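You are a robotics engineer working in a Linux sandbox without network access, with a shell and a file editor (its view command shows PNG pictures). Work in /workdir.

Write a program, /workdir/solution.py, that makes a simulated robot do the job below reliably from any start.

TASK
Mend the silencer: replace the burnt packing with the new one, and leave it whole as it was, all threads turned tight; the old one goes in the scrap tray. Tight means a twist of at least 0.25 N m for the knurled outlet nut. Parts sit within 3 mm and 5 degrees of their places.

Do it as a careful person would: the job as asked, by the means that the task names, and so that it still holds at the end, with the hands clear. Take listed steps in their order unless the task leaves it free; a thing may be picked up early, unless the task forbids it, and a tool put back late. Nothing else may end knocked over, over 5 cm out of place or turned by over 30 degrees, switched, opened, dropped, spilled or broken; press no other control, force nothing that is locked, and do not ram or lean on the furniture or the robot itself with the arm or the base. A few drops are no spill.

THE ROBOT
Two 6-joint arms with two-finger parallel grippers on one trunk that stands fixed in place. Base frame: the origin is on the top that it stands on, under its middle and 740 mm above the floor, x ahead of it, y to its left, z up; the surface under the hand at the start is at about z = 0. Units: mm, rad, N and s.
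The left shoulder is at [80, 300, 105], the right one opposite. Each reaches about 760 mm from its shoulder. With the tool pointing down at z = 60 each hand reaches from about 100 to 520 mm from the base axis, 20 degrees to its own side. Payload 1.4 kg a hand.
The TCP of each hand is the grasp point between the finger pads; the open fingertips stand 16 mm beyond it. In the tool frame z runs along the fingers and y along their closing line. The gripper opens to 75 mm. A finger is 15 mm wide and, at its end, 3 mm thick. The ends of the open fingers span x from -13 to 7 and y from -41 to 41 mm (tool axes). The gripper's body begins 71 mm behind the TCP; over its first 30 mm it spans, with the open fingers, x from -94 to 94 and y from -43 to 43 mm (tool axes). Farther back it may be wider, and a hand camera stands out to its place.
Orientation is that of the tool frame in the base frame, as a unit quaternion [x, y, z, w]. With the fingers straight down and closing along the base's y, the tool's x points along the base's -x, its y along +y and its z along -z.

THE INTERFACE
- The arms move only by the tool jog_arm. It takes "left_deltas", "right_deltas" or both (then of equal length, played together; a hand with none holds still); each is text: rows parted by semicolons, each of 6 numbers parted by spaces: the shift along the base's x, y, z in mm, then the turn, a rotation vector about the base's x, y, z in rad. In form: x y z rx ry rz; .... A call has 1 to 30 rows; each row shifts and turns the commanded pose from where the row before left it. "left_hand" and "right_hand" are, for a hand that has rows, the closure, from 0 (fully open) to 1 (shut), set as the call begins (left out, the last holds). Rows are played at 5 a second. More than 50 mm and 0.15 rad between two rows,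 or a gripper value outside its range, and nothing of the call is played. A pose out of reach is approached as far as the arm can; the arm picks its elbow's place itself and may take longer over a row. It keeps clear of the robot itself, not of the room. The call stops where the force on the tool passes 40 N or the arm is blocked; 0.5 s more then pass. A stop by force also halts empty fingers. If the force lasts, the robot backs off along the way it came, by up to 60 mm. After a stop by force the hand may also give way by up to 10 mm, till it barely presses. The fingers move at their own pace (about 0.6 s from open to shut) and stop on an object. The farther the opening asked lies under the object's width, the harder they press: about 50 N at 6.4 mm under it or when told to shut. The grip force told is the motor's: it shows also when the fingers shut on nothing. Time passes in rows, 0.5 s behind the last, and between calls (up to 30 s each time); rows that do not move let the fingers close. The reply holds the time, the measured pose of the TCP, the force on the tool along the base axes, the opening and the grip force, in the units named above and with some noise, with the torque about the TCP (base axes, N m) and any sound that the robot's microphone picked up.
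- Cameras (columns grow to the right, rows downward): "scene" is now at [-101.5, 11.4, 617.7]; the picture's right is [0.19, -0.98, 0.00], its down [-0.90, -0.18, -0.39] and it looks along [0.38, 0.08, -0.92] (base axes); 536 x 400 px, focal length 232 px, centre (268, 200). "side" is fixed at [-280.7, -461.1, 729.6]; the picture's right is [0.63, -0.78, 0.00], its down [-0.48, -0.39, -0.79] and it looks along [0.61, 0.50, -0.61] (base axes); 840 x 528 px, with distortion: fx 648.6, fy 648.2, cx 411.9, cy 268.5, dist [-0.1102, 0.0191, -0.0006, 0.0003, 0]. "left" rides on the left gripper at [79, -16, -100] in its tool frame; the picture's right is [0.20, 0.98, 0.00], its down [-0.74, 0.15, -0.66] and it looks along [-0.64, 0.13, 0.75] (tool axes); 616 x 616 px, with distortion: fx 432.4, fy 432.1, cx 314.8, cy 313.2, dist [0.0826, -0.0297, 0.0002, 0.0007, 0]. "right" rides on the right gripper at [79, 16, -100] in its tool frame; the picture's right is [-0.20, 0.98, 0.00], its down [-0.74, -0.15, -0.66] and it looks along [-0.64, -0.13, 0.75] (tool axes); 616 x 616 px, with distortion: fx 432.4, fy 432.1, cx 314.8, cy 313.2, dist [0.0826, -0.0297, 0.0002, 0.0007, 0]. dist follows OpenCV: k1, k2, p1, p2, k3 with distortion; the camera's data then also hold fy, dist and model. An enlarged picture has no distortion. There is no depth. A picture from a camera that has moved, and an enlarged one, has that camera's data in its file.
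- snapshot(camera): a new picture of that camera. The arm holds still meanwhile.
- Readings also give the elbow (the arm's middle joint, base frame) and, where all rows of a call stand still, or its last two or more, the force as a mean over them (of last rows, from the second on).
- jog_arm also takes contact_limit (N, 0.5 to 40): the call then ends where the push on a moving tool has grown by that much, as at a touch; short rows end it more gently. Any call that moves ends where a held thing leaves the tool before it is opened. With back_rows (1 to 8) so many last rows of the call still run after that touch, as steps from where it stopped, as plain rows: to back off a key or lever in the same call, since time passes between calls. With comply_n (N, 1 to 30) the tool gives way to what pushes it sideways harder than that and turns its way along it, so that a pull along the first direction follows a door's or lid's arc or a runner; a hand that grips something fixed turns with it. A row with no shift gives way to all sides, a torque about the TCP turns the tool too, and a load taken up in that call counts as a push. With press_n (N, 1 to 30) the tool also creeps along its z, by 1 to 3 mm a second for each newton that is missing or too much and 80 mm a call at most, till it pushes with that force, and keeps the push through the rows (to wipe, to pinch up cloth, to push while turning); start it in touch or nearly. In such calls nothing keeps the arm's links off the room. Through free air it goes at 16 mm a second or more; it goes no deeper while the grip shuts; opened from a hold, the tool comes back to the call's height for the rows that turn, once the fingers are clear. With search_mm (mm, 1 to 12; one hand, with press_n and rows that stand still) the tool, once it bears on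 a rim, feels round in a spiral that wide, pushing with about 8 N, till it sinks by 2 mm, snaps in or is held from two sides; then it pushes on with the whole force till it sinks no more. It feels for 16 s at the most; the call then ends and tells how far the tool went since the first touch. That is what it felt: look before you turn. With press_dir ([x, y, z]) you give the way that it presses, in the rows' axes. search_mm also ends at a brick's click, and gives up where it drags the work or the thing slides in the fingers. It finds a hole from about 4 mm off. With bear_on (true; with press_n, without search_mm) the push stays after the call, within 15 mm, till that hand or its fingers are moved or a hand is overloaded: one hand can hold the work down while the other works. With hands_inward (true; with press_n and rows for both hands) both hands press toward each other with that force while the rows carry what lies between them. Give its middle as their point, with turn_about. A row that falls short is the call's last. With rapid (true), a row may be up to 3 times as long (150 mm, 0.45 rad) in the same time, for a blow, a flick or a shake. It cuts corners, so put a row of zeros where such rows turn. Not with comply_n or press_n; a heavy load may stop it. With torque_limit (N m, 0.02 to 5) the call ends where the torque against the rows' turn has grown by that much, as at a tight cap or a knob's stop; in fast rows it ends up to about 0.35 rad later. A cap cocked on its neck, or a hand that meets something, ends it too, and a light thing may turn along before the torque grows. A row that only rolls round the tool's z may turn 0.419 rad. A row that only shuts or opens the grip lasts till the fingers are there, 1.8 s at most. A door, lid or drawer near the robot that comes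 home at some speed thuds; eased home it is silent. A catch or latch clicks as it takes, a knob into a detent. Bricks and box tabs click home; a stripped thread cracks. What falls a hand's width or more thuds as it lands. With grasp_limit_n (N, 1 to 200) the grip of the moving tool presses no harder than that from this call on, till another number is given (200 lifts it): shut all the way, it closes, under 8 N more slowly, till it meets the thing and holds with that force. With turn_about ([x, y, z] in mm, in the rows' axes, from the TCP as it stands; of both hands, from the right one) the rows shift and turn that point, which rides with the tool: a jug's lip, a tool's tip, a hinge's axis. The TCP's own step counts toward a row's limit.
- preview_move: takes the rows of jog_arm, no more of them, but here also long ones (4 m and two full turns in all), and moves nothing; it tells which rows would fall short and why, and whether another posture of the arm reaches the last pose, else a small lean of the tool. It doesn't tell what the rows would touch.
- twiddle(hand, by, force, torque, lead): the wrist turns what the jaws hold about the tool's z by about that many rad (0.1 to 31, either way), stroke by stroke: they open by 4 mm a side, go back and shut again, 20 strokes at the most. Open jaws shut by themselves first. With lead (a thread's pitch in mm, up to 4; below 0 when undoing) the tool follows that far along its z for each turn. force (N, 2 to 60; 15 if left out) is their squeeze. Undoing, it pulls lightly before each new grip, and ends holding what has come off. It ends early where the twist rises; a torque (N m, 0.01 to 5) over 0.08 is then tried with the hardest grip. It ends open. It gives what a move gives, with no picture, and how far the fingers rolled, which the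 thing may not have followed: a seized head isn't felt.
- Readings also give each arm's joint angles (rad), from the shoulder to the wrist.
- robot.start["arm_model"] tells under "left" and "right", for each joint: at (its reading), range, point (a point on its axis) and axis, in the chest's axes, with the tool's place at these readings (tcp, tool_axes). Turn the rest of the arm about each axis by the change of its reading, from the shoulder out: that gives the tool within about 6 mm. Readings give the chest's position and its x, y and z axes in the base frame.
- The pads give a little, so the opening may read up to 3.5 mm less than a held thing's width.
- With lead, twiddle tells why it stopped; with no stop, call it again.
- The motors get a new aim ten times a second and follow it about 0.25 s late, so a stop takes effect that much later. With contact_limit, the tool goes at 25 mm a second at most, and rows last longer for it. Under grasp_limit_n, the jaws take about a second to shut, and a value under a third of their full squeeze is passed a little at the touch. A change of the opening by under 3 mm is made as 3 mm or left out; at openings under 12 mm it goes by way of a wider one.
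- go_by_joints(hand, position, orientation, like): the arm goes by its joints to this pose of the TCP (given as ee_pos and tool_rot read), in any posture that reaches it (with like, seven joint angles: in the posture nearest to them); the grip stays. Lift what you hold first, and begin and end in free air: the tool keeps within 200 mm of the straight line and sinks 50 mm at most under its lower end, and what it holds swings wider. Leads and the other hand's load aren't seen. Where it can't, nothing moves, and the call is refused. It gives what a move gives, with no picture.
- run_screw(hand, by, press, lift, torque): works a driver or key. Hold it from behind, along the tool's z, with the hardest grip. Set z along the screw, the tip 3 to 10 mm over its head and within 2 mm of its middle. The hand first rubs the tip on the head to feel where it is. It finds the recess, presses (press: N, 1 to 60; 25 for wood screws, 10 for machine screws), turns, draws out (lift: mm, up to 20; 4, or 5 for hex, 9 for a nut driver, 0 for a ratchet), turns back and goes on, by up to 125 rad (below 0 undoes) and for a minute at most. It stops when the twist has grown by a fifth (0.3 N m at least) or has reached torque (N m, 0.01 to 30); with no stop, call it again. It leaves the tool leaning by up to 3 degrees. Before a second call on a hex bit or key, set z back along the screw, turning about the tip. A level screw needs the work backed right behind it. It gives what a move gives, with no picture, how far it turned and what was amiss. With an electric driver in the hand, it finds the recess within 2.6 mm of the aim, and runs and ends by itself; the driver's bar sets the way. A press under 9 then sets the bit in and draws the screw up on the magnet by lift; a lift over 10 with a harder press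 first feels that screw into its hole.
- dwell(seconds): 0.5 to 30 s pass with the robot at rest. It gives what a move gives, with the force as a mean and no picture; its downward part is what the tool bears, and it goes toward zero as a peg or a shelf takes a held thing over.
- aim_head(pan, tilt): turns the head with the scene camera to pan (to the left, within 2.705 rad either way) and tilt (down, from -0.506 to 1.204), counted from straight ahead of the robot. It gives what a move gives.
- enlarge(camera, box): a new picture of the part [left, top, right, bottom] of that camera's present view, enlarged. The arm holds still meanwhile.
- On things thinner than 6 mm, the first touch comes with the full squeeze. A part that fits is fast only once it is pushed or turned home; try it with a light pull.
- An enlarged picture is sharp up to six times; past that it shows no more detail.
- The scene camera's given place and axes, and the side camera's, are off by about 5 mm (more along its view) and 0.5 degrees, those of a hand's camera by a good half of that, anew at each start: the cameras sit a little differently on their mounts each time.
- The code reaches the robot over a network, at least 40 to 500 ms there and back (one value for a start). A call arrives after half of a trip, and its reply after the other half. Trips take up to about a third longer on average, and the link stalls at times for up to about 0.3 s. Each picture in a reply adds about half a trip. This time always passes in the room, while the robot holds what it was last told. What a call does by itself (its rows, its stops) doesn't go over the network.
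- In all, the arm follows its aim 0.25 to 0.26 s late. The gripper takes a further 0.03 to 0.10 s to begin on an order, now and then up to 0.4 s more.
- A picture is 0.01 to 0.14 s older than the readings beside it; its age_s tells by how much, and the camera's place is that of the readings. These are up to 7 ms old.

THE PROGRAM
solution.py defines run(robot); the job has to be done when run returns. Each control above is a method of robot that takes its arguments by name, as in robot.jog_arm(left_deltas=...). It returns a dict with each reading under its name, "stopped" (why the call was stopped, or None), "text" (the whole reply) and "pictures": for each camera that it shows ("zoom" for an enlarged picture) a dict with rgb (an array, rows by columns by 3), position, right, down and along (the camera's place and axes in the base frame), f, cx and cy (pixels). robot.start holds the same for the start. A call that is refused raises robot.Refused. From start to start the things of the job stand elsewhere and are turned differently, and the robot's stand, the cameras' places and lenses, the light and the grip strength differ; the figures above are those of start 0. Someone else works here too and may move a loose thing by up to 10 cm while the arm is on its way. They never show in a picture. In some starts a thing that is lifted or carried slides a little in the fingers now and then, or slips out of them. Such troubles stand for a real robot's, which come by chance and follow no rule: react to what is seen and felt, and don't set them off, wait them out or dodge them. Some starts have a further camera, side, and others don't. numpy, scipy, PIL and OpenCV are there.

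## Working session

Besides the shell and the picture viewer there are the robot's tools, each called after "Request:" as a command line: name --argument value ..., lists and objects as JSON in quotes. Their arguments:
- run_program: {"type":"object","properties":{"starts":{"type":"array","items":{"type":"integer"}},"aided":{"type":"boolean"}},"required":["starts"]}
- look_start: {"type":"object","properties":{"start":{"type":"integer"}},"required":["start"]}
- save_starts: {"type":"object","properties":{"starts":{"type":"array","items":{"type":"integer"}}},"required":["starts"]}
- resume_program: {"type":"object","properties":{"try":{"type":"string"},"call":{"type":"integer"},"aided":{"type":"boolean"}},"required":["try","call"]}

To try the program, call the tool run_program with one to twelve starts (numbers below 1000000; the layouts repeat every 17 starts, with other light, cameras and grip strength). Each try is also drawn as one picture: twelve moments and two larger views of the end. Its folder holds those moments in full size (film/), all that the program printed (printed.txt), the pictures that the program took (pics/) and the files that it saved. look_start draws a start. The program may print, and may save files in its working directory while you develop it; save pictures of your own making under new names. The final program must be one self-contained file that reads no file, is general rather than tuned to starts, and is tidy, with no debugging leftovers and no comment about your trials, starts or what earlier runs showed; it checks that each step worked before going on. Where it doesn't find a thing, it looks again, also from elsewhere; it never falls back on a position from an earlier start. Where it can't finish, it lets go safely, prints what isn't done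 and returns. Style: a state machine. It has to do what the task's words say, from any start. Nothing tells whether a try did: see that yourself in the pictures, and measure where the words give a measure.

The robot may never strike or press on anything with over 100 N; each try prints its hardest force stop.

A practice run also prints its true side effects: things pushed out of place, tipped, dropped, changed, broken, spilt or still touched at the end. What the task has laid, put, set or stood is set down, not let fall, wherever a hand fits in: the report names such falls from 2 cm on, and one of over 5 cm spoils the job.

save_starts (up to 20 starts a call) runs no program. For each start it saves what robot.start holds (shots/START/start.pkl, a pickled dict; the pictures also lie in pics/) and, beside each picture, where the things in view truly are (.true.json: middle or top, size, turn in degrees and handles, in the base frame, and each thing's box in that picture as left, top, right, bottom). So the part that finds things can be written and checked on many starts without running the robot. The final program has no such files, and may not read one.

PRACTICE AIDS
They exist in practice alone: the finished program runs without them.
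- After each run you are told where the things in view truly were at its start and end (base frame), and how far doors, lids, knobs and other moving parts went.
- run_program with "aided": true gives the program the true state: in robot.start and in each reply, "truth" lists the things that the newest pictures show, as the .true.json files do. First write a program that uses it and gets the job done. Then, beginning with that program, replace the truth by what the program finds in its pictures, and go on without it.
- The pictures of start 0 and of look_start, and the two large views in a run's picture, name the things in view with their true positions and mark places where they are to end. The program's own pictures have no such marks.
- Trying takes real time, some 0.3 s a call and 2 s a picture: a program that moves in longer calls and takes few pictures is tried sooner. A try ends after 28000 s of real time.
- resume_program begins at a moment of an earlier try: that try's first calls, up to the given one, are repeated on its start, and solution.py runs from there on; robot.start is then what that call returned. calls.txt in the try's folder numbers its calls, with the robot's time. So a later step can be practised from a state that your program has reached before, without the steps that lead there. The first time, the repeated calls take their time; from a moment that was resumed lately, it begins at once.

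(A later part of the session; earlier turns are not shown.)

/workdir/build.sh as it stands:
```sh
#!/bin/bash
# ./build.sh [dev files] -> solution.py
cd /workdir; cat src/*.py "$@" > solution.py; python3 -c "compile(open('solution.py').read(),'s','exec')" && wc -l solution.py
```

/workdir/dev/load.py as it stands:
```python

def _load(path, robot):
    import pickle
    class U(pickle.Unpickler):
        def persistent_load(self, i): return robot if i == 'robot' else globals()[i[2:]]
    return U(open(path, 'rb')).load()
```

```bash
cd /workdir && cat src/40_arm.py src/50_scene.py
```

```text
# ---------------------------------------------------------------------- arms

class Arm:
    """One arm with its hand and camera, moved by true poses rather than by its readings."""

    WIDEST = 75.0
    OFFSETS, FLEX, FOOT, MOUNT = slice(0, 6), slice(6, 12), slice(12, 15), slice(15, 21)

    def __init__(self, robot, side):
        self.robot, self.side = robot, side
        self.chain = Chain(robot.start["arm_model"][side], np.array(robot.start["chest position"]))
        flex = np.array([0, 0.1, 0.1, 0.3, 0.3, 0.3]) * DEG
        self.belief = Belief(np.r_[np.zeros(6), flex, np.zeros(9)],
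                             np.r_[[1.5 * DEG] * 6, flex + 1e-6, 8, 8, 1.5, [2.5] * 3, [0.3 * DEG] * 3])
        self.read(robot.start)
        self.aim, self.sag = self.reading, np.zeros(6)
        self.part, self.grip = None, None  # what it holds, and that part's pose in the tool frame
        self.last_seen = self.chain.joints(self.reading)
        view = View(robot.start["pictures"][side])
        self.nominal_mount = inverse(self.reading) @ view.told
        self.learn_mount(view)

    def read(self, reply):
        self.reading = shift(reply[self.side + "_ee_pos"])
        self.reading[:3, :3] = Rotation.from_quat(reply[self.side + "_tool_rot"]).as_matrix()
        self.width = reply[self.side + "_width"]

    # Calibration: joint offsets, bending under weight, place of the foot, seat of the camera.

    def true_pose(self, errors):
        q = self.chain.joints(self.reading) + errors[..., self.OFFSETS]
        return shift(errors[..., self.FOOT]) @ self.chain.pose(q + self.chain.gravity(q) * errors[..., self.FLEX])

    def mount(self, errors):
        return nudged(self.nominal_mount, errors[..., self.MOUNT])

    def camera(self, errors):
        return self.true_pose(errors) @ self.mount(errors)

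    @property
    def pose(self):
        return self.true_pose(self.belief.mean)

    @property
    def load(self):
        return self.pose @ self.grip

    def joints(self, pose):
        return self.chain.joints(shift(-self.belief.mean[self.FOOT]) @ pose)

    def frames(self, q):
        return [shift(self.belief.mean[self.FOOT]) @ frame for frame in self.chain.frames(q)]

    def joint_readings(self, q):
        straight = q
        for _ in range(2):
            straight = q - self.chain.gravity(straight) * self.belief.mean[self.FLEX]
        return straight - self.belief.mean[self.OFFSETS]

    def margin(self, q):
        known = np.isfinite(q).all(-1)
        return np.where(known, self.chain.margin(self.joint_readings(np.nan_to_num(q))), -1.0)

    def learn_mount(self, view):
        self.belief.learn(view, self.mount, [(Gripper(self.width), np.eye(4))], np.eye(4))

    def look(self):
        """A picture from the hand; the way gone since the last one adds doubt about the joints."""
        view = View(self.robot.snapshot(camera=self.side)["pictures"][self.side])
        self.reading = view.told @ inverse(self.nominal_mount)
        q = self.chain.joints(self.reading)
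        drift = (0.02 * DEG) ** 2 + (0.1 * DEG) ** 2 * np.abs(q - self.last_seen)
        self.belief.covariance[self.OFFSETS, self.OFFSETS] += np.diag(drift)
        self.last_seen = q
        view.pose = self.camera(self.belief.mean)
        return view

    # Motion.

    def rows(self, aims):
        """The aims as rows, rounded as the robot rounds them, and the aim that they end at."""
        rows, last = [], self.aim
        for aim in aims:
            step = difference(aim, last)
            step = np.r_[step[:3].round(1), step[3:].round(4)]
            last = nudged(last, step)
            rows.append(" ".join(f"{value:.4f}" for value in step))
        return {self.side + "_deltas": ";".join(rows)}, last

    def jog(self, aims, closure=None, **options):
        """Play a row to each aim; returns why the call ended early, or None."""
        rows, last = self.rows(aims)
        hand = {} if closure is None else {self.side + "_hand": closure}
        reply = self.robot.jog_arm(**rows, **hand, **options)
        self.read(reply)
        stop = reply["stopped"] or next((key for key in reply if "out of reach" in key), None)
        self.aim = self.reading if stop else last
        return stop

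    def aims(self, q):
        """What to command so that the joints truly come to q, allowing for the last known sag."""
        return nudged(self.chain.pose(self.joint_readings(q)), self.sag)

    def keeps_clear_of_itself(self, poses):
        """Ask the robot whether it would let the arm swing to the first pose and go through the others."""
        q = self.joints(np.array([self.pose, *poses]))
        rows, _ = self.rows(self.aims(np.vstack([np.linspace(q[0], q[1], 20)[1:], q[2:]])))
        return "fall short" not in self.robot.preview_move(**rows)["text"]

    def follow(self, poses, pace=1.0, **options):
        """Go along true poses; returns why it stopped, or None."""
        q = self.joints(np.array(poses))
        if not np.isfinite(q).all():
            raise Trouble(f"the {self.side} arm cannot reach that far")
        aims = paced(np.vstack([[self.aim], self.aims(q)]), 45 * pace, 0.14 * pace)
        for batch in np.array_split(aims, (len(aims) + 29) // 30):
            stop = self.jog(batch, **options)
            if stop:
                return stop
        return None

    def move(self, poses, pace=1.0):
        stop = self.follow(poses, pace)
        if stop:
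            raise Trouble(f"the {self.side} arm stopped: {stop}")

    def reach(self, pose, pace, tolerance=1.5):
        """Straight to the pose, making up for how far the soft joints rest from their aim."""
        for _ in range(3):
            self.note_sag()
            self.move(line(self.pose, pose), pace)
            miss = difference(pose, self.pose)
            if length(miss[:3] * [1, 1, 0.6]) < tolerance and length(miss[3:]) < 0.6 * tolerance * DEG:
                return

    def note_sag(self):
        self.sag = difference(self.aim, self.reading)

    def shut(self, force):
        self.jog([self.aim] * 2, 1.0, grasp_limit_n=force)

    def open(self, opening=WIDEST):
        self.part = None
        self.jog([self.aim], 1 - opening / self.WIDEST)

    def spans(self, part):
        """Whether the fingers are as far apart as this part is wide."""
        return abs(self.width + 1.5 - 2 * part.shape.radius) < 4.5

    # The room that the arm takes up.

    def hand_solids(self):
        held = [(self.part.shape, self.load)] if self.part else []
        return [(Gripper(self.width), self.pose), *held]

    def foot_solids(self):
        foot = shift(self.chain.foot + self.belief.mean[self.FOOT])
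        return [(Rod(0 * Z, 110 * Z, 58), foot), (Box(38, 102, 12), foot)]

    def solids(self):
        """The whole arm as it stands, generously."""
        frames = self.frames(self.joints(self.pose))
        corners = [place(frame) for frame in frames[:5]] + [place(frames[6] @ shift([-40, 0, -80]))]
        radii = (70, 55, 55, 70, 75)
        rods = [Rod(a, b, radius) for a, b, radius in zip(corners, corners[1:], radii)]
        rods.append(Rod(place(self.pose), place(self.camera(self.belief.mean)), 50))
        return [(rod, np.eye(4)) for rod in rods] + self.foot_solids() + self.hand_solids()

    def room(self, q, opening, solids):
        """Clearance of the fingers, and of the rest of the arm, from the solids."""
        frames, gripper = self.frames(q), Gripper(opening)
        tool, lens = frames[6], place(self.nominal_mount)
        balls = np.array([[*lens + [8, 0, -8], 20], [40, lens[1], -110, 8], [-44, 0, -125, 35], [-44, 0, -166, 70]])
        forearm = np.stack([place(frames[3]), (place(frames[2]) + place(frames[3])) / 2], -2)
        body = np.minimum.reduce([clearance(apply(tool, gripper.body_points()), solids, 30).min(-1),
                                  (clearance(apply(tool, balls[:, :3]), solids, 100) - balls[:, 3]).min(-1),
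                                  clearance(forearm, solids).min(-1) - 50])
        return clearance(apply(tool, gripper.finger_points()), solids, 30).min(-1), body


# --------------------------------------------------------------------- scene

FIXTURE, TABLE, TRAY, HAND, LOST = "fixture", "table", "tray", "hand", "lost"
CELL = 4.0
GRID = np.stack(np.meshgrid(np.arange(-120, 761, CELL), np.arange(-700, 701, CELL), 0, indexing="ij"), -1)[:, :, 0]

# Tests for a paint, on red, green and blue as shares of the table's brightness.
HUES = {"red": lambda r, g, b: (r > 2 * g) & (r > 1.8 * b) & (g < 1.3 * b + 0.03) & (r > 0.3),
        "orange": lambda r, g, b: (r > 1.35 * g) & (g > 1.35 * b) & (r > 0.3),
        "teal": lambda r, g, b: (g > 1.5 * r) & (b > 1.3 * r) & (g > 0.2),
        "white": lambda r, g, b: (g > 1.1) & (r > 1.1),
        "brown": lambda r, g, b: (r < 0.65) & (r > 1.15 * b),
        "dark": lambda r, g, b: (r + g + b < 2.0) & (r < 1.15 * b) & (g < 1.3 * r)}


@dataclass(eq=False)
class Part:
    name: str
    shape: object
    hue: str
    seat: float = 0.0  # height of its middle when it sits on the fixture
    gates: tuple = ()  # heights of its middle at which it has to pass an edge on its way down to there
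    squeeze: float = 0.0
    where: str = LOST
    pose: np.ndarray = None

    @property
    def group(self):
        return [(self.shape, np.eye(4))]

    @property
    def flat(self):
        return self.shape.top < 15

    @property
    def opening(self):
        return min(2 * self.shape.radius + 18, Arm.WIDEST)

    @property
    def approach(self):
        """How far the open hand draws back along its fingers to be clear of it."""
        return 30.0 if self.flat else self.shape.span + 20


def blurred(image, mm):
    return cv2.GaussianBlur(image.astype(np.float32), (0, 0), mm / CELL)


def from_above(view, height):
    """The view on the grid at this height: colours as shares of the table's, and where it is bare."""
    pixels = view.project(GRID + Z * height)
    shown = view.shows(pixels, 0) & ((GRID - view.eye) @ view.pose[:3, 2] > 40)
    colours = view.colours(pixels) * shown[..., None]
    near = shown & (np.abs(GRID[..., 0] - 230) < 200) & (np.abs(GRID[..., 1]) < 400)
    colours /= np.median(colours[near]) + 1 if near.any() else 255
    shade = np.log(colours + 0.1)
    slope = length(np.concatenate(np.gradient(shade, axis=(0, 1)), -1))
    plain = (slope < 0.06) & (np.abs(shade.mean(-1)) < 0.55) & (np.ptp(shade, axis=-1) < 0.15)
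    plain = cv2.morphologyEx(plain.astype(np.uint8), cv2.MORPH_OPEN, np.ones((3, 3)))
    _, labels = cv2.connectedComponents(plain, connectivity=4)
    sizes = np.bincount(labels[GRID[..., 0] < 400], minlength=labels.max() + 1)
    bare = (sizes[labels] > 600) & (plain > 0)
    light = (blurred(colours * bare[..., None], 40) + 0.01) / (blurred(bare, 40)[..., None] + 0.01)
    return colours / light, bare


def covered(view, height, solids, margin):
    """Where these solids stand on the grid, or hide it from the view."""
    points = GRID[::2, ::2] + Z * height
    shares = np.r_[np.linspace(0, 0.25, 12), np.linspace(0.3, 0.85, 12)][:, None, None, None]
    hidden = clearance(points + (view.eye - points) * shares, solids, margin + 1).min(0) < margin
    return cv2.resize(hidden.astype(np.uint8), GRID.shape[1::-1], interpolation=cv2.INTER_NEAREST) > 0


def likely_places(view, hue, height, radius, solids):
    """Places where a thing of this hue and size may be, the likeliest first."""
    unknown = ~covered(view, height, solids, 3)
    colours, bare = from_above(view, height)
    painted = HUES[hue](*np.moveaxis(colours, -1, 0)) & unknown
    density = blurred(painted * np.where(bare, 0.2, 1), 0.8 * radius)
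    peaks = (density == cv2.dilate(density, np.ones((7, 7)))) & (density > 0.04)
    rings = [np.abs(length(GRID - peak) - 1.5 * radius - 25) < 10 for peak in GRID[peaks]]
    scores = np.sqrt(density[peaks]) * [((bare & ~painted) | ~unknown)[ring].mean() ** 2 for ring in rings]
    return GRID[peaks][np.argsort(-scores)[:5]] + Z * height


def painted_share(view, shape, pose, hue, screens):
    """How much of what the view shows of a turned part has the given hue."""
    points = apply(pose, 0.8 * shape.points())
    pixels = view.project(points)
    seen = view.shows(pixels) & (clearance(view.sight_lines(points), screens, 1).min(0) > 0)
    if not seen.any():
        return 0.0
    around = view.colours(view.project(circle(36) * (shape.span + 12) + place(pose) * (X + Y)))
    return HUES[hue](*(view.colours(pixels[seen])[:, :3] / np.median(around)).T).mean()


class Clutter:
    """Whatever else stands about: a tapering block over each patch that is not bare table."""

    span = np.inf

    def __init__(self, view, solids):
        _, self.bare = from_above(view, 0)
        busy = (~self.bare & ~covered(view, 0, solids, 16)).astype(np.uint8)
        busy = cv2.morphologyEx(busy, cv2.MORPH_OPEN, np.ones((5, 5)))
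        outside, inside = (cv2.distanceTransform(mask, cv2.DIST_L2, 5) for mask in (1 - busy, busy))
        self.field = np.minimum(outside - inside, 1000) * CELL

    def distance(self, points):
        cells = np.clip(np.rint((points - GRID[0, 0])[:, :2] / CELL).astype(int), 0, np.array(self.field.shape) - 1)
        beside = self.field[cells[:, 0], cells[:, 1]] + 0.2 * np.maximum(points[:, 2] - 40, 0)
        return np.maximum(beside, points[:, 2] - 290)


class Table:
    span = np.inf

    @staticmethod
    def distance(points):
        return points[:, 2]


class Head:
    """The camera on the mast."""

    def __init__(self, robot):
        self.robot, self.wide = robot, None
        robot.aim_head(pan=0.0, tilt=1.0)
        self.belief = Belief(np.zeros(6), [4, 4, 7, *[0.45 * DEG] * 3])

    def camera(self, errors):
        return self.wide.told @ nudged(np.eye(4), errors)

    def look(self):
        self.wide = View(self.robot.snapshot(camera="scene")["pictures"]["scene"])
        self.wide.pose = self.camera(self.belief.mean)
        return self.wide

    def zoom(self, point, radius):
        half = radius * self.wide.scale(point)
        middle = np.clip(self.wide.project(point), half, self.wide.size - half)
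        box = [int(v) for v in (*(middle - half), *(middle + half))]
        view = View(self.robot.enlarge(camera="scene", box=box)["pictures"]["zoom"])
        view.pose = self.camera(self.belief.mean)
        return view


class Scene:
    """Where everything is, as last seen."""

    MAST = [(Rod(-20 * Z, 40 * Z, 55), np.eye(4)), (Rod(80 * Z, [-190, 0, 480], 45), np.eye(4))]
    THREAD = 6.0  # how far the nut runs down its thread

    def __init__(self, robot, arms):
        self.head, self.arms = Head(robot), arms
        self.tray = Part("scrap tray", Tray(), "dark")
        self.old = Part("burnt packing", packing("dark"), "brown", 59, (166,), 15)
        self.new = Part("new packing", packing("white"), "white", 59, (166,), 15)
        self.can = Part("can", CAPPED_CAN, "teal", 59, (176, 139, 94, 69), 30)
        self.cap = Part("end cap", CAP, "dark", 106, (141, 114), 25)
        self.nut = Part("nut", NUT, "orange", 124.4, (139.3,), 45)
        self.fixture = self.clutter = None

    @property
    def parts(self):
        """From the bottom up; the cap counts as part of the can as long as it sits in it."""
        return [self.old, self.new, self.can, *([self.cap] if self.can.shape is CAN else []), self.nut]

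    @property
    def stack(self):
        return [part for part in self.parts if part.where == FIXTURE]

    def seat(self, part):
        return self.fixture @ shift(Z * part.seat)

    def seated(self, part):
        leeway = 3.5 + self.THREAD * (part is self.nut)
        return part.where == FIXTURE and part.pose[2, 3] < part.seat + leeway

    def things(self, but=()):
        """The known things that lie or stand somewhere."""
        loose = [part for part in (self.tray, *self.parts) if part.where not in (HAND, LOST) and part not in but]
        return [(Fixture(), self.fixture)] * (self.fixture is not None) + [(part.shape, part.pose) for part in loose]

    def screens(self, but=()):
        """Everything known that may stand in a picture's way."""
        return self.things(but) + self.MAST + [solid for arm in self.arms for solid in arm.solids()]

    def obstacles(self, but=()):
        feet = [solid for arm in self.arms for solid in arm.foot_solids()]
        clutter = [(self.clutter, np.eye(4))] if self.clutter else []
        return [(Table, np.eye(4)), *self.things(but), *self.MAST, *feet, *clutter]

    def update(self, view):
        """Check the loose things against a view, and look for those that are not where they were."""
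        if self.fixture is None and not (view is self.head.wide and self.find_fixture(view)):
            return
        for part in (self.tray, self.old, self.new, self.can, self.nut):
            self.keep_track(part, view)
        if self.can.where != LOST and self.nut.where != FIXTURE:
            self.check_cap(view)
        if self.cap in self.parts:
            self.keep_track(self.cap, view)

    def missing(self):
        return [part for part in (self.tray, *self.parts) if part.where == LOST]

    def keep_track(self, part, view):
        if part.where == LOST:
            if not self.find_on_core(part, view):
                self.find(part, view, np.inf)
        elif part.where != FIXTURE and not self.confirm(part, view):
            self.find(part, view, 140)
        if part is not self.tray and part.where in (TABLE, TRAY):
            inside = self.tray.where != LOST and (np.abs(place(inverse(self.tray.pose) @ part.pose))[:2] < Tray.HALF).all()
            part.where = TRAY if inside else TABLE

    def closer(self, view, point, radius):
        return self.head.zoom(point, radius) if view is self.head.wide else view

    def find_fixture(self, view):
        """The silencer as it is at first; from here on it is what all else is measured from."""
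        parts = [self.can, self.nut]
        group = [(Fixture(), np.eye(4))] + [(part.shape, shift(Z * part.seat)) for part in parts]
        for point in likely_places(view, "red", 5, 55, self.screens()):
            close = self.head.zoom(point + 50 * Z, 125)
            guesses = shift(point * (X + Y)) @ spin(Z, np.arange(8) * np.pi / 8)
            fit = fit_pose(close, group, guesses, spread([15, 15, 7], [0.6, 0.6, 12]))
            if fit.score > 0.6:
                sight = place(fit.pose) - close.eye
                self.fixture = aligned(shift(-0.7 * sight * fit.pose[2, 3] / sight[2]) @ fit.pose, Z)
                self.fixture[2, 3] = 0
                self.head.belief.learn(close, self.head.camera, group, self.fixture)
                view.pose = self.head.camera(self.head.belief.mean)
                for part in (*parts, self.old):
                    part.pose, part.where = self.seat(part), FIXTURE
                return True
        return False

    def recognise(self, part, view, guesses, covariance):
        """The pose of the part if the view shows both its outline and its colour there, else None."""
        screens = self.screens([part])
        fit = fit_pose(view, part.group, guesses, covariance, screens)
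        shown = fit.score > 0.55 and fit.count > 25
        return fit.pose if shown and painted_share(view, part.shape, fit.pose, part.hue, screens) > 0.15 else None

    def confirm(self, part, view):
        close = self.closer(view, place(part.pose), part.shape.span + 25)
        return self.recognise(part, close, [part.pose], spread([4, 4, 2], 2)) is not None

    def find(self, part, view, within):
        """Search the table for the part, up to so far from where it was."""
        shape = part.shape
        height = min(shape.radius, (shape.top - shape.bottom) / 2)
        for point in likely_places(view, part.hue, height, shape.radius, self.screens([part])):
            if part.pose is None or length(point - place(part.pose)) < within:
                close = self.closer(view, point, shape.span + 30)
                guesses = shift(point * (X + Y)) @ shape.rests()
                pose = self.recognise(part, close, guesses, spread([12, 12, 1], [1, 1, 14]))
                if pose is not None:
                    part.pose, part.where = pose, TABLE
                    return

    def find_on_core(self, part, view):
        """See whether a part that got away has slid down the core."""
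        if part.pose is None or not part.gates or length((place(part.pose) - place(self.fixture))[:2]) > 60:
            return False
        heights = np.array([part.seat + self.THREAD * (part is self.nut), *part.gates])
        close = self.closer(view, place(self.fixture) + 110 * Z, 110)
        pose = self.recognise(part, close, self.fixture @ shift(np.outer(heights, Z)), spread([1.5, 1.5, 3], 1.5))
        if pose is not None:
            part.pose, part.where = pose, FIXTURE
        return pose is not None

    def check_cap(self, view):
        """See whether the cap sits in the can, and in which end."""
        can, cap = self.can, self.cap
        close = self.closer(view, place(can.pose), 90)
        screens = self.screens([can, cap]) + [(CAN, can.pose)]
        ends = [end for end in (can.pose, can.pose @ spin(X, np.pi)) if end[2, 2] > -0.5]
        fits = [fit_pose(close, cap.group, [end @ shift(Z * (cap.seat - can.seat))], spread(1, 1), screens)
                for end in ends]
        best = int(np.argmax([fit.merit for fit in fits]))
        if fits[best].score > 0.55:
            can.shape, can.pose = CAPPED_CAN, ends[best]
        elif can.shape is CAPPED_CAN and fits[0].count > 25:
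            can.shape, cap.pose, cap.where = CAN, fits[0].pose, LOST
```

```bash
cd /workdir && cat src/60_plan.py src/70_hands.py
```

```text
# ------------------------------------------------------------------ planning

AROUND = spin(Z, np.arange(36) * np.pi / 18)


@dataclass
class Berth:
    """A place where a part rests, and the height from which it comes straight down to it."""

    where: str
    pose: np.ndarray
    lift: float


def grips_for(part):
    """Poses of the part between the fingers, and how much each falls short of the ideal."""
    if part.flat:
        choices = [(tilt, 0, 10.5, abs(tilt) / 40) for tilt in (*range(-25, 26, 5), -75, -65, -55, 55, 65, 75)]
    else:
        choices = [(tilt, height, 0, abs(abs(tilt) - 45) / 50 + abs(height - 8) / 60)
                   for tilt in range(-85, 86, 10) for height in (-4, 8, 20)]
    tools = [tool_pose(Z * height, 0, tilt * DEG) @ shift(-Z * depth) for tilt, height, depth, _ in choices]
    return inverse(np.array(tools)), np.array([choice[3] for choice in choices])


class Planner:
    """Chooses grips, stances and ways that the joints allow and that touch nothing."""

    # Changes of shoulder, elbow and wrist that raise the hand where a straight rise is out of reach.
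    FOLDS = np.array([[0, lean, elbow, wrist, 0, 0] for lean, elbow, wrist in (
        (-0.1, 0, 0), (-0.2, 0, 0), (0, -0.15, 0), (0, -0.3, 0), (-0.2, -0.2, 0), (-0.4, 0.2, 0), (-0.2, 0, -0.3))])

    def __init__(self, scene):
        self.scene = scene
        self.shunned = []  # tool poses that have led to trouble

    def seat(self, part):
        return Berth(FIXTURE, self.scene.seat(part), part.gates[0] + 10 - part.seat)

    def berth_of(self, part):
        lift = part.gates[0] + 10 - part.pose[2, 3] if part.where == FIXTURE else 45
        return Berth(part.where, part.pose, max(lift, 10))

    def in_tray(self, part):
        for offset in (0 * X, -20 * X, 25 * Y, -25 * Y):
            yield Berth(TRAY, self.scene.tray.pose @ shift(offset + Z * Tray.FLOOR) @ part.shape.standing(), 55)

    def parking(self, arm, part):
        """Bare spots within easy reach of the arm and well away from everything else."""
        scene = self.scene
        cost = length(GRID - place(scene.fixture)) / 400 + np.abs(length(GRID - arm.chain.foot) - 290) / 120
        for _, pose in scene.things([part]):
            cost += np.maximum(200 - length((GRID - place(pose))[..., :2]), 0) / 50
        cost += np.maximum(110 - clearance(GRID + 30 * Z, scene.obstacles([part])[1:], 110), 0) / 20
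        cost[(blurred(scene.clutter.bare, 20) < 0.9) | (GRID[..., 0] < 120)] = np.inf
        spots = []
        for _ in range(3):
            spots.append(GRID[np.unravel_index(cost.argmin(), cost.shape)])
            cost[length(GRID - spots[-1]) < 70] = np.inf
        for rest in (part.shape.standing(), *part.shape.lying(np.arange(8) * np.pi / 4)):
            yield from (Berth(TABLE, shift(spot) @ rest, 35) for spot in spots)

    def stances(self, arm, part, berth, grips):
        """Tool poses all round the berth for each grip, and their merit; -inf where they won't do."""
        tools = berth.pose @ AROUND @ inverse(grips)[:, None]
        backed = tools @ shift(-Z * part.approach)
        q = arm.joints(np.array([tools, backed, shift(Z * berth.lift) @ tools]))
        margin = arm.margin(q).min(0)
        able = (margin > 0.07) & (np.abs(q[..., 4]).max(0) < 1.25)
        for pose in self.shunned:
            apart = difference(tools, pose)
            able &= (length(apart[..., :3]) > 150) | (length(apart[..., 3:]) > 12 * DEG)
        merit = np.full(able.shape, -np.inf)
        if able.any():
            q = q[:2, able]
            fingers, body = np.min(arm.room(q, part.opening, self.scene.obstacles([part])), 1)
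            body = np.minimum(body, arm.room(q[0], part.opening, [(part.shape, berth.pose)])[1] + 3)
            least = 0.5 if part.flat else 3
            ease = (3 * np.minimum(margin[able], 0.3) - 0.4 * np.abs(q[0, :, 4]) - 0.15 * np.abs(q[0, :, 5])
                    + np.minimum(body, 25) / 40 + np.minimum(fingers, 10) / 20
                    - max(length(place(berth.pose) - arm.chain.foot) - 380, 0) / 250)
            merit[able] = np.where((fingers > least) & (body > 8), ease, -np.inf)
        return tools, merit

    def grasp(self, part, source, berths_for):
        """The best arm, tool pose and grip for taking a part from source to one of an arm's berths."""
        grips, costs = grips_for(part)
        ends = [source.pose]
        if source.pose[2, 2] < 0.9 and part.shape.reversible:
            ends.append(source.pose @ spin(X, np.pi))
        best, choice = -np.inf, None
        for arm in self.scene.arms:
            starts = [self.stances(arm, part, Berth(source.where, end, source.lift), grips) for end in ends]
            tools, taking = (np.concatenate(column, 1) for column in zip(*starts))
            usable = np.isfinite(taking).any(1)
            for berth in berths_for(arm) if usable.any() else ():
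                merit = taking.max(1) - costs
                merit[usable] += self.stances(arm, part, berth, grips[usable])[1].max(1)
                k = merit.argmax()
                if merit[k] > best:
                    best, choice = merit[k], (arm, tools[k, taking[k].argmax()], grips[k])
                if np.isfinite(merit[k]):
                    break
        return choice

    def placement(self, arm, berths):
        """The first berth that suits the held part, the tool pose, and how far short the hand must stop."""
        for berth in berths:
            for gap in (0, 4, 8, 14):
                raised = Berth(berth.where, shift(Z * gap) @ berth.pose, berth.lift - gap)
                tools, merit = self.stances(arm, arm.part, raised, arm.grip[None])
                if np.isfinite(merit).any():
                    return berth, shift(-Z * gap) @ tools[0, merit.argmax()], gap
        raise Trouble(f"the {arm.part.name} cannot be put down the way it is held")

    def stroke(self, part):
        """The arm and the longest sweep of tool poses, anticlockwise, for turning the nut."""
        grips, costs = grips_for(part)
        grips, costs = grips[costs < 1], costs[costs < 1]
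        best, choice = 3, None
        for arm in self.scene.arms:
            tools, merit = self.stances(arm, part, self.seat(part), grips)
            for k, able in enumerate(np.isfinite(merit)):
                for first in np.flatnonzero(able & ~np.roll(able, 1)):
                    count = np.roll(able, -first).argmin()
                    if count - 8 * costs[k] > best:
                        best, choice = count - 8 * costs[k], (arm, np.roll(tools[k], -first, 0)[:count])
        if choice is None:
            raise Trouble("no hand has room to turn the nut")
        return choice

    def gaps(self, arm, q):
        """Clearance of the arm and its load at each of these joint angles."""
        solids = self.scene.obstacles()
        gaps = np.minimum(*arm.room(q, arm.width, solids))
        if arm.part:
            load = arm.frames(q)[-1] @ arm.grip
            gaps = np.minimum(gaps, clearance(apply(load, arm.part.shape.points()), solids, 30).min(-1))
            if arm.part.shape is CAPPED_CAN:
                gaps[load[:, 2, 2] < min(0.94, load[0, 2, 2] - 0.02)] = -np.inf
        return gaps

    def route(self, arm, goal):
        """Tool poses to goal, straight in the joints or by way of higher and nearer poses."""
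        ends = [arm.pose, goal]
        first, last = arm.joints(np.array(ends))
        if not np.isfinite(last).all():
            raise Trouble(f"the {arm.side} arm cannot reach that far")
        end_gaps = 0.8 * self.gaps(arm, np.array([first, last])) - 1
        detours = []
        for end in ends:
            out = unit((place(end) - arm.chain.foot) * (X + Y))
            offsets = [Z * up + out * radial for up in (30, 60, 100, 150, 200) for radial in (0, -60, -130, 70)]
            q = arm.joints(np.array([*shift(offsets) @ end, *(end @ shift(-Z * back) for back in (40, 90))]))
            q = np.vstack([q, arm.joints(end) + self.FOLDS])
            detours.append([arm.joints(end), *q[arm.margin(q) > 0.07]])
        known = {}

        def leg(start, end):
            return np.linspace(start, end, int(np.abs(end - start).max() / 0.035) + 2)

        def narrowest(start, end):
            """The least gap on a leg, leaving out what the closeness to either end excuses."""
            key = (*start, *end)
            if key not in known:
                q = leg(start, end)
                gaps = self.gaps(arm, q)
                excused = gaps > (end_gaps + 50 * np.abs(q[:, None] - [first, last]).max(-1)).min(1)
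                known[key] = gaps[~excused].min(initial=np.inf)
            return known[key]

        ways = [np.array([first, a, b, last]) for a in detours[0] for b in detours[1]]
        ways.sort(key=lambda way: length(np.diff(way, axis=0)).sum())
        for least in (18, 8):
            for way in ways:
                if all(narrowest(*way[[k, k + 1]]) > least for k in (0, 2, 1)):
                    return arm.frames(np.vstack([leg(*pair) for pair in zip(way, way[1:])]))[-1]
        raise Trouble(f"no clear way for the {arm.side} arm")


# ------------------------------------------------------------------ handling

def centred_over(berth, pose, height):
    """The part's pose brought onto the berth's axis, so far above it, with no needless spin."""
    goal = aligned(pose, berth.pose[:3, 2] * np.sign(pose[:3, 2] @ berth.pose[:3, 2]))
    goal[:3, 3] = place(berth.pose) + Z * height
    return goal


class Hands:
    """Takes parts, puts them down and turns the nut, guided by the hand cameras."""

    PITCH = 1.5
    ASIDE = (1.0, 220, 230, 0.45)

    def __init__(self, scene, planner):
        self.scene, self.planner = scene, planner
        self.stance = None  # the tool pose that a hand last set out for

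    # Getting about.

    def travel(self, arm, goal):
        self.stance = goal
        arm.move(self.planner.route(arm, goal), 0.6 if arm.part else 1.0)

    @staticmethod
    def post(arm, swing, out, up, tilt):
        """A tool pose in the arm's own plane, swung outwards about its foot."""
        foot = arm.chain.foot
        return shift(foot) @ spin(Z, np.sign(foot[1]) * swing) @ tool_pose([out, 0, up], 0, tilt)

    def resting(self, arm):
        return length(place(arm.pose) - place(self.post(arm, *self.ASIDE))) < 30

    def rest(self, arm):
        """Swing the arm aside, out of the work and of the head's view."""
        if not self.resting(arm):
            self.travel(arm, self.post(arm, *self.ASIDE))

    def back_off(self, arm, distance):
        """Draw the open hand back along its fingers, as far as the joints allow."""
        poses = arm.pose @ shift(np.outer(np.linspace(0, -distance, 13)[1:], Z))
        count = np.r_[arm.margin(arm.joints(poses)) > 0.02, False].argmin()
        if count:
            arm.note_sag()
            arm.move(poses[:count], 0.4)

    # Looking.

    def views(self):
        """Pictures of the table: from the head, then also from each hand in turn as it looks about."""
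        scene = self.scene
        yield scene.head.look()
        for arm in scene.arms:
            for swing in (0.9, -0.7, -1.3):
                self.travel(arm, self.post(arm, swing, 190, 185, 0.15))
                yield scene.head.look()
                yield self.look(arm)
            self.rest(arm)

    def look(self, arm):
        """A picture from the hand, which measures the part in it and calibrates the arm."""
        scene, view = self.scene, arm.look()
        if arm.part:
            self.measure_grip(arm, view)
        if scene.fixture is not None:
            firm = [scene.can] * scene.seated(scene.can)
            group = [(Fixture(), np.eye(4))] + [(part.shape, shift(Z * part.seat)) for part in firm]
            screens = scene.things(firm)[1:] + scene.MAST + arm.hand_solids()
            arm.belief.learn(view, arm.camera, group, scene.fixture, screens)
        return view

    @staticmethod
    def measure_grip(arm, view):
        """Find the part between the fingers, looking further if it seems to have slid."""
        part, tool = arm.part, arm.pose
        screens, fits = [(Gripper(arm.width), tool)], []
        for mm, degrees, swings in ((1.5, 2, [0]), (6, 8, [0]), (10, 10, [-0.6, -0.3, 0.3, 0.6])):
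            guesses = tool @ spin(Y, np.array(swings)) @ arm.grip
            fits.append(fit_pose(view, part.group, guesses, spread([mm, 1, mm], [1, degrees, 1], tool), screens))
            if fits[-1].score > 0.65:
                break
        best = fits[np.argmax([fit.score - 0.06 * k for k, fit in enumerate(fits)])]
        if best.score < 0.45 or not arm.spans(part):
            raise Trouble(f"the {part.name} is not seen in the hand")
        arm.grip = inverse(tool) @ best.pose

    def sight(self, arm, part):
        """Measure a resting part with the hand camera."""
        view = self.look(arm)
        screens = self.scene.things([part]) + arm.hand_solids()
        slopes = arm.belief.slopes(arm.camera, part.pose)
        loose = spread([1, 1, 2], 0.7) if part.where == FIXTURE else spread([6, 6, 1], [1, 1, 6])
        fit = fit_pose(view, part.group, [part.pose], slopes @ arm.belief.covariance @ slopes.T + loose, screens)
        if fit.score < 0.45:
            part.where = LOST
            raise Trouble(f"the {part.name} is not where it was")
        part.pose = fit.pose

    # Taking.

    def reach_for(self, arm, part, tool):
        """Bring the open fingers round the part, looking at it on the way in."""
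        grip = inverse(tool) @ part.pose
        arm.open(part.opening)
        self.travel(arm, tool @ shift(-Z * (part.approach + 8)))
        for back in (part.approach, 0.4 * part.approach, 0):
            self.sight(arm, part)
            arm.reach(part.pose @ inverse(grip) @ shift(-Z * back), 0.3, 3 if back else 1.5)

    @staticmethod
    def close_on(arm, part):
        arm.shut(part.squeeze)
        if not arm.spans(part):
            raise Trouble(f"the fingers did not close on the {part.name}")

    def lift(self, arm, part):
        """Draw the gripped part straight up and see that it has come along."""
        height, start = self.planner.berth_of(part).lift, arm.pose
        arm.part, arm.grip, part.where = part, inverse(start) @ part.pose, HAND
        for rise in sorted({min(14, height), height}):
            arm.reach(shift(Z * rise) @ start, 0.2, 2.5)
            self.look(arm)

    # Putting down.

    @staticmethod
    def tool_over(arm, berth, height):
        return centred_over(berth, arm.load, height) @ inverse(arm.grip)

    @staticmethod
    def height_over(arm, berth):
        return arm.load[2, 3] - berth.pose[2, 3]

    def steer(self, arm, berth, height):
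        """Bring the part to this height over its berth, true on the berth's axis."""
        arm.reach(self.tool_over(arm, berth, height), 0.15, 2)
        self.look(arm)

    def sink(self, arm, berth, height):
        """Lower the part softly, whether it gets there or comes to bear on something."""
        tool = self.tool_over(arm, berth, height)
        arm.move(line(arm.pose, tool), 0.06)
        self.look(arm)
        return tool

    def pass_gate(self, arm, berth, gate):
        """Lower the part past an edge; if it lands on it, feel round, or lift and aim again."""
        for _ in range(3):
            for above in (9, 6, 3):
                self.steer(arm, berth, gate + above)
            tool = self.sink(arm, berth, gate - 9)
            for radius in (2.5, 4.5):
                if self.height_over(arm, berth) > gate - 4:
                    arm.move([*shift(radius * np.tile(circle(12), (2, 1))) @ tool, tool], 0.06)
                    self.look(arm)
            if self.height_over(arm, berth) <= gate - 4:
                return
        raise Trouble(f"the {arm.part.name} does not go down into its place")

    def clear_core(self, arm):
        """If the held part is still round the core, draw it off upwards."""
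        seat = self.planner.seat(arm.part)
        if length((place(arm.load) - place(seat.pose))[:2]) < 15 and self.height_over(arm, seat) < seat.lift - 5:
            arm.reach(shift(Z * (seat.lift - self.height_over(arm, seat))) @ arm.pose, 0.2, 2.5)

    def put(self, arm, berths):
        """Carry the held part to one of the berths, set it down there and let go."""
        scene, part = self.scene, arm.part
        berth, tool, gap = self.planner.placement(arm, berths)
        self.clear_core(arm)
        self.travel(arm, shift(Z * berth.lift) @ tool)
        view = self.look(arm)
        if berth.where == TRAY and not (scene.confirm(scene.tray, view) or scene.confirm(scene.tray, scene.head.look())):
            scene.tray.where = LOST
            scene.find(scene.tray, scene.head.wide, 140)
            raise Trouble("the scrap tray is not where it was")
        for gate in part.gates if berth.where == FIXTURE else ():
            self.pass_gate(arm, berth, gate - part.seat)
        if not (berth.where == FIXTURE and part is scene.nut):
            self.set_down(arm, berth, gap)
        self.let_go(arm, berth.where)

    def set_down(self, arm, berth, gap):
        if self.height_over(arm, berth) > 12:
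            self.steer(arm, berth, 7 + gap / 2)
        for push in (4, 10, 18):
            self.sink(arm, berth, gap / 2 - push)
            if self.height_over(arm, berth) < gap + (2.5 if berth.where == FIXTURE else 6):
                return
        raise Trouble(f"the {arm.part.name} does not come down to its place")

    def let_go(self, arm, where):
        """Open, draw back, and see where the part has come to rest."""
        part = arm.part
        part.pose, part.where = arm.load, where
        arm.open(part.opening)
        self.back_off(arm, part.approach)
        self.sight(arm, part)

    # Turning the nut.

    def stroke(self, arm, sweep, sense, pace, **options):
        """Swing the open hand back, grip the nut and turn it along the sweep, following the thread."""
        nut = self.scene.nut
        level = shift(Z * (nut.pose[2, 3] - nut.seat)) @ sweep
        here = length(difference(level, arm.pose)[:, 3:]).argmin()
        arm.move(level[here::-1])
        arm.sag[:3] += 0.6 * difference(level[0], arm.pose)[:3]
        self.close_on(arm, nut)
        start = arm.pose
        climb = sense * self.PITCH * np.arange(len(sweep)) / len(AROUND) + min(2 * sense, 0)
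        stop = arm.follow(shift(np.outer(climb, Z)) @ level, pace, **options)
        if stop and "torque" not in stop:
            raise Trouble(f"the {arm.side} arm stopped: {stop}")
        nut.pose = centred_over(self.planner.seat(nut), nut.pose, nut.pose[2, 3] - nut.seat)
        return bool(stop), length(difference(arm.pose, start)[3:])

    @staticmethod
    def comes_away(arm):
        """Pull lightly on what the fingers hold; if it stays, relax again."""
        aim, height = arm.aim, arm.pose[2, 3]
        arm.jog(shift(np.outer([2, 6, 8], Z)) @ aim)
        if arm.pose[2, 3] > height + 4.5:
            return True
        arm.jog([aim])
        return False

    def release_nut(self, arm):
        """Open the fingers; returns how far the nut still is over its seat."""
        nut = self.scene.nut
        arm.open(nut.opening)
        self.sight(arm, nut)
        return nut.pose[2, 3] - nut.seat
```

```bash
cd /workdir && cat src/80_job.py dev/hooks.py; ls runs dev
```

```text
# ----------------------------------------------------------------------- job

class Job:
    """The state machine: each state is a method that returns the next state, or None at the end."""

    MOST_STATES, MOST_SETBACKS = 200, 20
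    TWIST = 0.4  # N m, with a margin over the 0.25 that is asked

    def __init__(self, robot):
        self.robot = robot
        self.scene = Scene(robot, [Arm(robot, "left"), Arm(robot, "right")])
        self.planner = Planner(self.scene)
        self.hands = Hands(self.scene, self.planner)
        self.part = self.goal = None  # the part being moved, and where it is to go
        self.deliveries = 0  # tries at putting it down
        self.tight = False

    def run(self):
        state, setbacks = self.survey, 0
        for _ in range(self.MOST_STATES):
            try:
                state = state()
            except (Trouble, self.robot.Refused) as trouble:
                print(f"Setback: {trouble}.")
                state, setbacks = self.recover, setbacks + 1
            if state is None or setbacks > self.MOST_SETBACKS:
                break
        self.stand_down()
        undone = self.undone()
        print("Not done: " + "; ".join(undone) + "." if undone else "The silencer is mended.")

    # States.

    def survey(self):
        """Hands aside, then look until everything is accounted for."""
        scene = self.scene
        for arm in scene.arms:
            self.hands.rest(arm)
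        for view in self.hands.views():
            scene.update(view)
            if not scene.missing():
                break
        for arm in scene.arms:
            self.hands.rest(arm)
        if scene.missing():
            raise Trouble("not found: " + ", ".join(part.name for part in scene.missing()))
        if scene.clutter is None:
            scene.clutter = Clutter(scene.head.look(), scene.screens())
        return self.choose

    def choose(self):
        """Strip the core of whatever is wrong on it, then build it up in order."""
        scene = self.scene
        stack, wanted = scene.stack, scene.parts[1:]
        if stack != wanted[:len(stack)] or not all(map(scene.seated, stack)):
            self.part, self.goal = stack[-1], TRAY if stack[-1] is scene.old else TABLE
            return self.unscrew_nut if self.part is scene.nut else self.pick_up
        if scene.old.where != TRAY:
            self.part, self.goal = scene.old, TRAY
            return self.pick_up
        if len(stack) < len(wanted):
            self.part, self.goal = wanted[len(stack)], FIXTURE
            return self.pick_up
        return None if self.tight else self.tighten_nut

    def unscrew_nut(self):
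        hands, nut = self.hands, self.scene.nut
        self.tight = False
        arm, sweep = self.reach_for_nut()
        for _ in range(25):
            hands.stroke(arm, sweep, 1, 1.0)
            gripped = arm.pose
            if hands.comes_away(arm):
                nut.pose = arm.pose @ inverse(gripped) @ nut.pose
                self.part, self.goal, self.deliveries = nut, TABLE, 0
                hands.lift(arm, nut)
                return self.deliver
            hands.release_nut(arm)
        raise Trouble("the nut does not come off")

    def pick_up(self):
        """Take the part in a grip that suits its goal, or else a stop on the table on the way there."""
        part = self.part
        choice = self.clear_grasp()
        if choice is None:
            self.goal = TABLE
            choice = self.clear_grasp()
        if choice is None:
            self.planner.shunned.clear()
            raise Trouble(f"no hand has room to take the {part.name}")
        arm, tool, grip = choice
        part.pose, self.deliveries = tool @ grip, 0
        self.hands.reach_for(arm, part, tool)
        self.hands.close_on(arm, part)
        self.hands.lift(arm, part)
        return self.deliver

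    def deliver(self):
        """Put the held part where it is to go; if that keeps failing, on the table for a new grip."""
        arm = self.loaded_arm()
        self.deliveries += 1
        if self.deliveries > 2 or self.goal == TRAY and self.scene.tray.where == LOST:
            self.goal = TABLE
        self.hands.put(arm, self.berths(arm))
        return self.survey

    def tighten_nut(self):
        """Run the nut down until the twist stops it twice in a row; start afresh if it binds or won't bite."""
        hands, nut = self.hands, self.scene.nut
        arm, sweep = self.reach_for_nut()
        heights, stopped = [nut.pose[2, 3] - nut.seat], False
        while not self.tight:
            was_stopped, pace = stopped, 0.3 if stopped else 0.5 if heights[-1] < 2 else 0.8
            stopped, turned = hands.stroke(arm, sweep[::-1], -1, pace, torque_limit=self.TWIST)
            heights.append(hands.release_nut(arm))
            firm = was_stopped and stopped and turned < 0.5
            self.tight = firm and heights[-1] < 2.2
            if not self.tight and (firm or len(heights) > 8 and heights[-1] > heights[-9] - 1):
                print("Setback: the nut does not run down its thread.")
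                hands.back_off(arm, nut.approach)
                return self.unscrew_nut
        hands.back_off(arm, nut.approach)
        return self.survey

    def recover(self):
        """Find out what the hands still hold, get them clear, and go on from there."""
        hands = self.hands
        self.planner.shunned += [hands.stance] * (hands.stance is not None)
        hands.stance = None
        arm = self.loaded_arm()
        if arm:
            arm.jog([arm.aim])
            if arm.spans(arm.part):
                arm.note_sag()
                return self.deliver
            arm.part.pose, arm.part.where = arm.load, LOST
        for arm in self.scene.arms:
            if not hands.resting(arm):
                arm.open()
                hands.back_off(arm, 70)
        return self.survey

    # Helpers of the states.

    def loaded_arm(self):
        return next((arm for arm in self.scene.arms if arm.part), None)

    def berths(self, arm):
        if self.goal == FIXTURE:
            return [self.planner.seat(self.part)]
        return self.planner.in_tray(self.part) if self.goal == TRAY else self.planner.parking(arm, self.part)

    def clear_grasp(self):
        """The best grasp that the robot does not refuse for being too near itself."""
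        for _ in range(40):
            choice = self.planner.grasp(self.part, self.planner.berth_of(self.part), self.berths)
            if choice is None:
                break
            arm, tool, _ = choice
            way = tool @ shift(np.outer([-self.part.approach - 8, -self.part.approach / 2, 5], Z))
            if arm.keeps_clear_of_itself([*way, shift(30 * Z) @ tool]):
                return choice
            self.planner.shunned.append(tool)
        return None

    def reach_for_nut(self):
        nut = self.scene.nut
        arm, sweep = self.planner.stroke(nut)
        nut.pose = centred_over(self.planner.seat(nut), self.scene.seat(nut), nut.pose[2, 3] - nut.seat)
        self.hands.reach_for(arm, nut, shift(Z * (nut.pose[2, 3] - nut.seat)) @ sweep[len(sweep) // 2])
        return arm, sweep

    def stand_down(self):
        """Set down whatever is still held, and take the hands away."""
        for arm in self.scene.arms:
            try:
                if arm.part:
                    arm.follow(line(arm.pose, shift(-Z * arm.load[2, 3]) @ arm.pose), 0.3, contact_limit=12)
                    arm.part.pose, arm.part.where = arm.load, LOST
                if not self.hands.resting(arm):
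                    arm.open()
                    self.hands.back_off(arm, 70)
                    self.hands.rest(arm)
            except (Trouble, self.robot.Refused) as trouble:
                print(f"The {arm.side} hand could not get clear: {trouble}.")

    def undone(self):
        scene = self.scene
        undone = [f"the {part.name} is not in its place" for part in scene.parts[1:] if not scene.seated(part)]
        undone += ["the burnt packing is not in the scrap tray"] * (scene.old.where != TRAY)
        return undone + ["the nut has not been tightened"] * (not self.tight)


def run(robot):
    Job(robot).run()


# ---- dev hooks
import pickle, sys, os, time, traceback
np.set_printoptions(precision=1, suppress=True, linewidth=220)
_TR = open('trace.txt', 'w', buffering=1)
_ST = {'n': 0, 'clock': 0.0, 'truth': None, 'pic': None, 'k': 0}
_K = np.array([1, 1, 1, 57.3, 57.3, 57.3])
def _t(*a): print('%3d %5.1f' % (_ST['n'], _ST['clock']), *a, file=_TR)
def _who(d=2):
    f = sys._getframe(d); n = []
    while f and len(n) < 3:
        if f.f_code.co_name not in ('follow', 'move', 'jog', '_jog', 'learn', '_learn', '<lambda>', 'g'): n.append(f.f_code.co_name)
        f = f.f_back
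    return '<'.join(n)
def _truth(name):
    t = _ST['truth']
    if not t: return ''
    t = t['things'] if isinstance(t, dict) else t
    return ' '.join('%s%s/%s' % (o['name'].split()[-1 if 'pack' not in o['name'] else 0], [int(v) for v in o['centre']], o['tilt']) for o in t if 'centre' in o and any(k in o['name'] for k in name))
_jog0 = Arm.jog
def _jog(self, steps, closure=None, **o):
    a0 = self.aim; opts = dict(o); stop = _jog0(self, steps, closure, **o); r = _ST['reply']
    extra = [l for l in r['text'].split('\n') if not l.startswith(('clock', 'left_', 'right_', 'chest', 'head', 'truth')) and 'joints allow' not in l]
    _t(self.side[0], _who(), 'n%d' % len(steps), 'd', difference(steps[-1], a0)[:3], '' if closure is None else 'c%.2f' % closure, opts or '', 'p', place(self.pose), 'lag', difference(self.aim, self.reading) * _K,
       'F', np.array(r[self.side + '_contact_force']), 'Tz %.2f' % r[self.side + '_torque'][2], 'w', self.width, ('!! ' + str(extra)) if extra else '')
    return stop
Arm.jog = _jog
_fit0 = fit_pose
_NAMES = {'nut': ['nut'], 'can': ['silencer can', 'cap'], 'cap': ['cap'], 'Tra': ['tray'], 'old': ['burnt'], 'new': ['new']}
def fit_pose(view, group, guesses, covariance, screens=()):
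    f = _fit0(view, group, guesses, covariance, screens); sh = group[0][0]
    name = type(sh).__name__[:3] if not isinstance(sh, Lathe) else 'nut' if sh is NUT else 'cap' if sh is CAP else 'can' if sh.radius > 28 else 'old' if sh.paints[3] == 'dark' else 'new'
    _t('   fit', name, _who(), 's%.2f n%d' % (f.score, f.count), 'at', place(f.pose), 'tilt %.1f' % (axis_angle(f.pose[:3, 2], Z) / DEG), 'd', difference(f.pose, guesses[0]) * _K if len(guesses) == 1 else '', _truth(_NAMES.get(name, [])))
    if not hasattr(view, 'dbg'):
        view.dbg = np.clip(view.rgb[:, :, ::-1], 0, 255).astype(np.uint8).copy(); view.dbgn = _ST['n']
    o = Outline(view, group, f.pose, screens)
    if len(o.points):
        off, ok = o.match(3)
        for u, g in zip(o.pixels, ok & (abs(off) < 1.5)):
            cv2.circle(view.dbg, (int(u[0] * 16), int(u[1] * 16)), 20, ((0, 255, 255) if name == 'Fix' else (0, 255, 0)) if g else (255, 0, 255), -1, cv2.LINE_AA, 4)
    cv2.imwrite('o%03d.jpg' % view.dbgn, view.dbg, [cv2.IMWRITE_JPEG_QUALITY, 80])
    if _SAVE_FITS: _FITS.append((view.dbgn, view.cam, name, _who(), view.pose.copy(), group, guesses, covariance, [s for s in screens], f, _ST['truth']))
    return f
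_SAVE_FITS = True; _FITS = []
_print0 = print
def print(*a, **k):
    if 'file' not in k: _t('==', *a)
    _print0('@%d' % _ST['n'], *[str(v)[:110] for v in a], **k)
def _state(name):
    f = getattr(Job, name)
    def g(self):
        _t('==', name, getattr(self.part, 'name', ''), self.goal, [(p.name[:3], p.where[:3]) for p in self.scene.parts] if name == 'choose' else '')
        if name in ('choose', 'recover'): _ST['next'] = self.next = name; _dump('%03d' % _ST['n'])
        return f(self)
    setattr(Job, name, g)
for _n in ('survey', 'choose', 'unscrew_nut', 'pick_up', 'deliver', 'tighten_nut', 'recover'): _state(_n)
_share0 = painted_share
def painted_share(view, shape, pose, hue, screens):
    v = _share0(view, shape, pose, hue, screens); _t('   share', hue, '%.2f' % v); return v
_run0 = run
def _hook(robot):
    for name in ('snapshot', 'enlarge', 'jog_arm', 'aim_head', 'dwell', 'preview_move'):
        def wrap(f):
            def g(**k):
                r = f(**k); _ST['n'] += 1; _ST['reply'] = r; _ST['clock'] = r.get('clock', _ST['clock']); _ST['truth'] = r.get('truth'); return r
            return g
        setattr(robot, name, wrap(getattr(robot, name)))
def run(robot):
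    _hook(robot)
    try: _run0(robot)
    except Exception:
        _t(traceback.format_exc()); _print0(traceback.format_exc()[-150:]); _dump('crash')
    with open('fits.pkl', 'wb') as f: _P(f).dump(_FITS)
_view0 = View.__init__
def _view(self, picture):
    _view0(self, picture); self.cam = {k: v for k, v in picture.items() if k != 'rgb'}
View.__init__ = _view
_init0 = Job.__init__
def _init(self, robot):
    _init0(self, robot); _ST['job'] = self
Job.__init__ = _init
def _plain(o):
    if isinstance(o, dict): return {k: _plain(v) for k, v in o.items()}
    if isinstance(o, (list, tuple)): return type(o)(_plain(v) for v in o)
    return o
class _P(pickle.Pickler):
    def persistent_id(self, o):
        if o is _ST['job'].robot: return 'robot'
        if isinstance(o, type) and globals().get(o.__name__) is o: return 'g:' + o.__name__
        if isinstance(o, Lathe):
            for n in ('NUT', 'CAN', 'CAP', 'CAPPED_CAN'):
                if globals()[n] is o: return 'g:' + n
    def reducer_override(self, o):
        if not isinstance(o, type) and globals().get(type(o).__name__) is type(o) and hasattr(o, '__dict__'): return (object.__new__, (type(o),), o.__dict__)
        return NotImplemented
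def _dump(tag):
    if 'job' in _ST:
        with open('job_%s.pkl' % tag, 'wb') as f: _P(f).dump(_ST['job'])

exec(open('/workdir/dev/load.py').read())
def _resume(path, n):
    global _run0
    def _run0(robot):
        J = _load('/workdir/runs/' + path + '/job_%03d.pkl' % n, robot); _ST['job'] = J; _ST['n'] = n
        s0 = Job.survey
        def survey(self):
            Job.survey = s0; return getattr(self, self.next)
        Job.survey = survey; J.run()
dev:
ba.py
base.py
base2.py
cal.py
cam.py
e1.py
e2.py
e3.py
e4.py
e5.py
e6.py
env.py
fing.py
fing2.py
fit0.py
hooks.py
imp.py
kin.py
load.py
s1.py
x1.py
x2.py
x3.py
x4.py

runs:
002_start0
003_start2
004_start2
005_start2
006_start2
007_start2
008_start0
008_start10
008_start7
008_start8
009_start10
009_start11
009_start15
009_start3
010_start10
010_start11
011_start2
011_start4
012_start2
012_start4
013_start2
013_start4
014_start2
015_start2
015_start4
016_start2
017_start0
017_start1
017_start10
017_start11
017_start3
017_start5
017_start6
017_start7
017_start8
017_start9
018_start7
019_start11
```

```bash
cd /workdir && ./build.sh dev/hooks.py
```

```text
1845 solution.py
```

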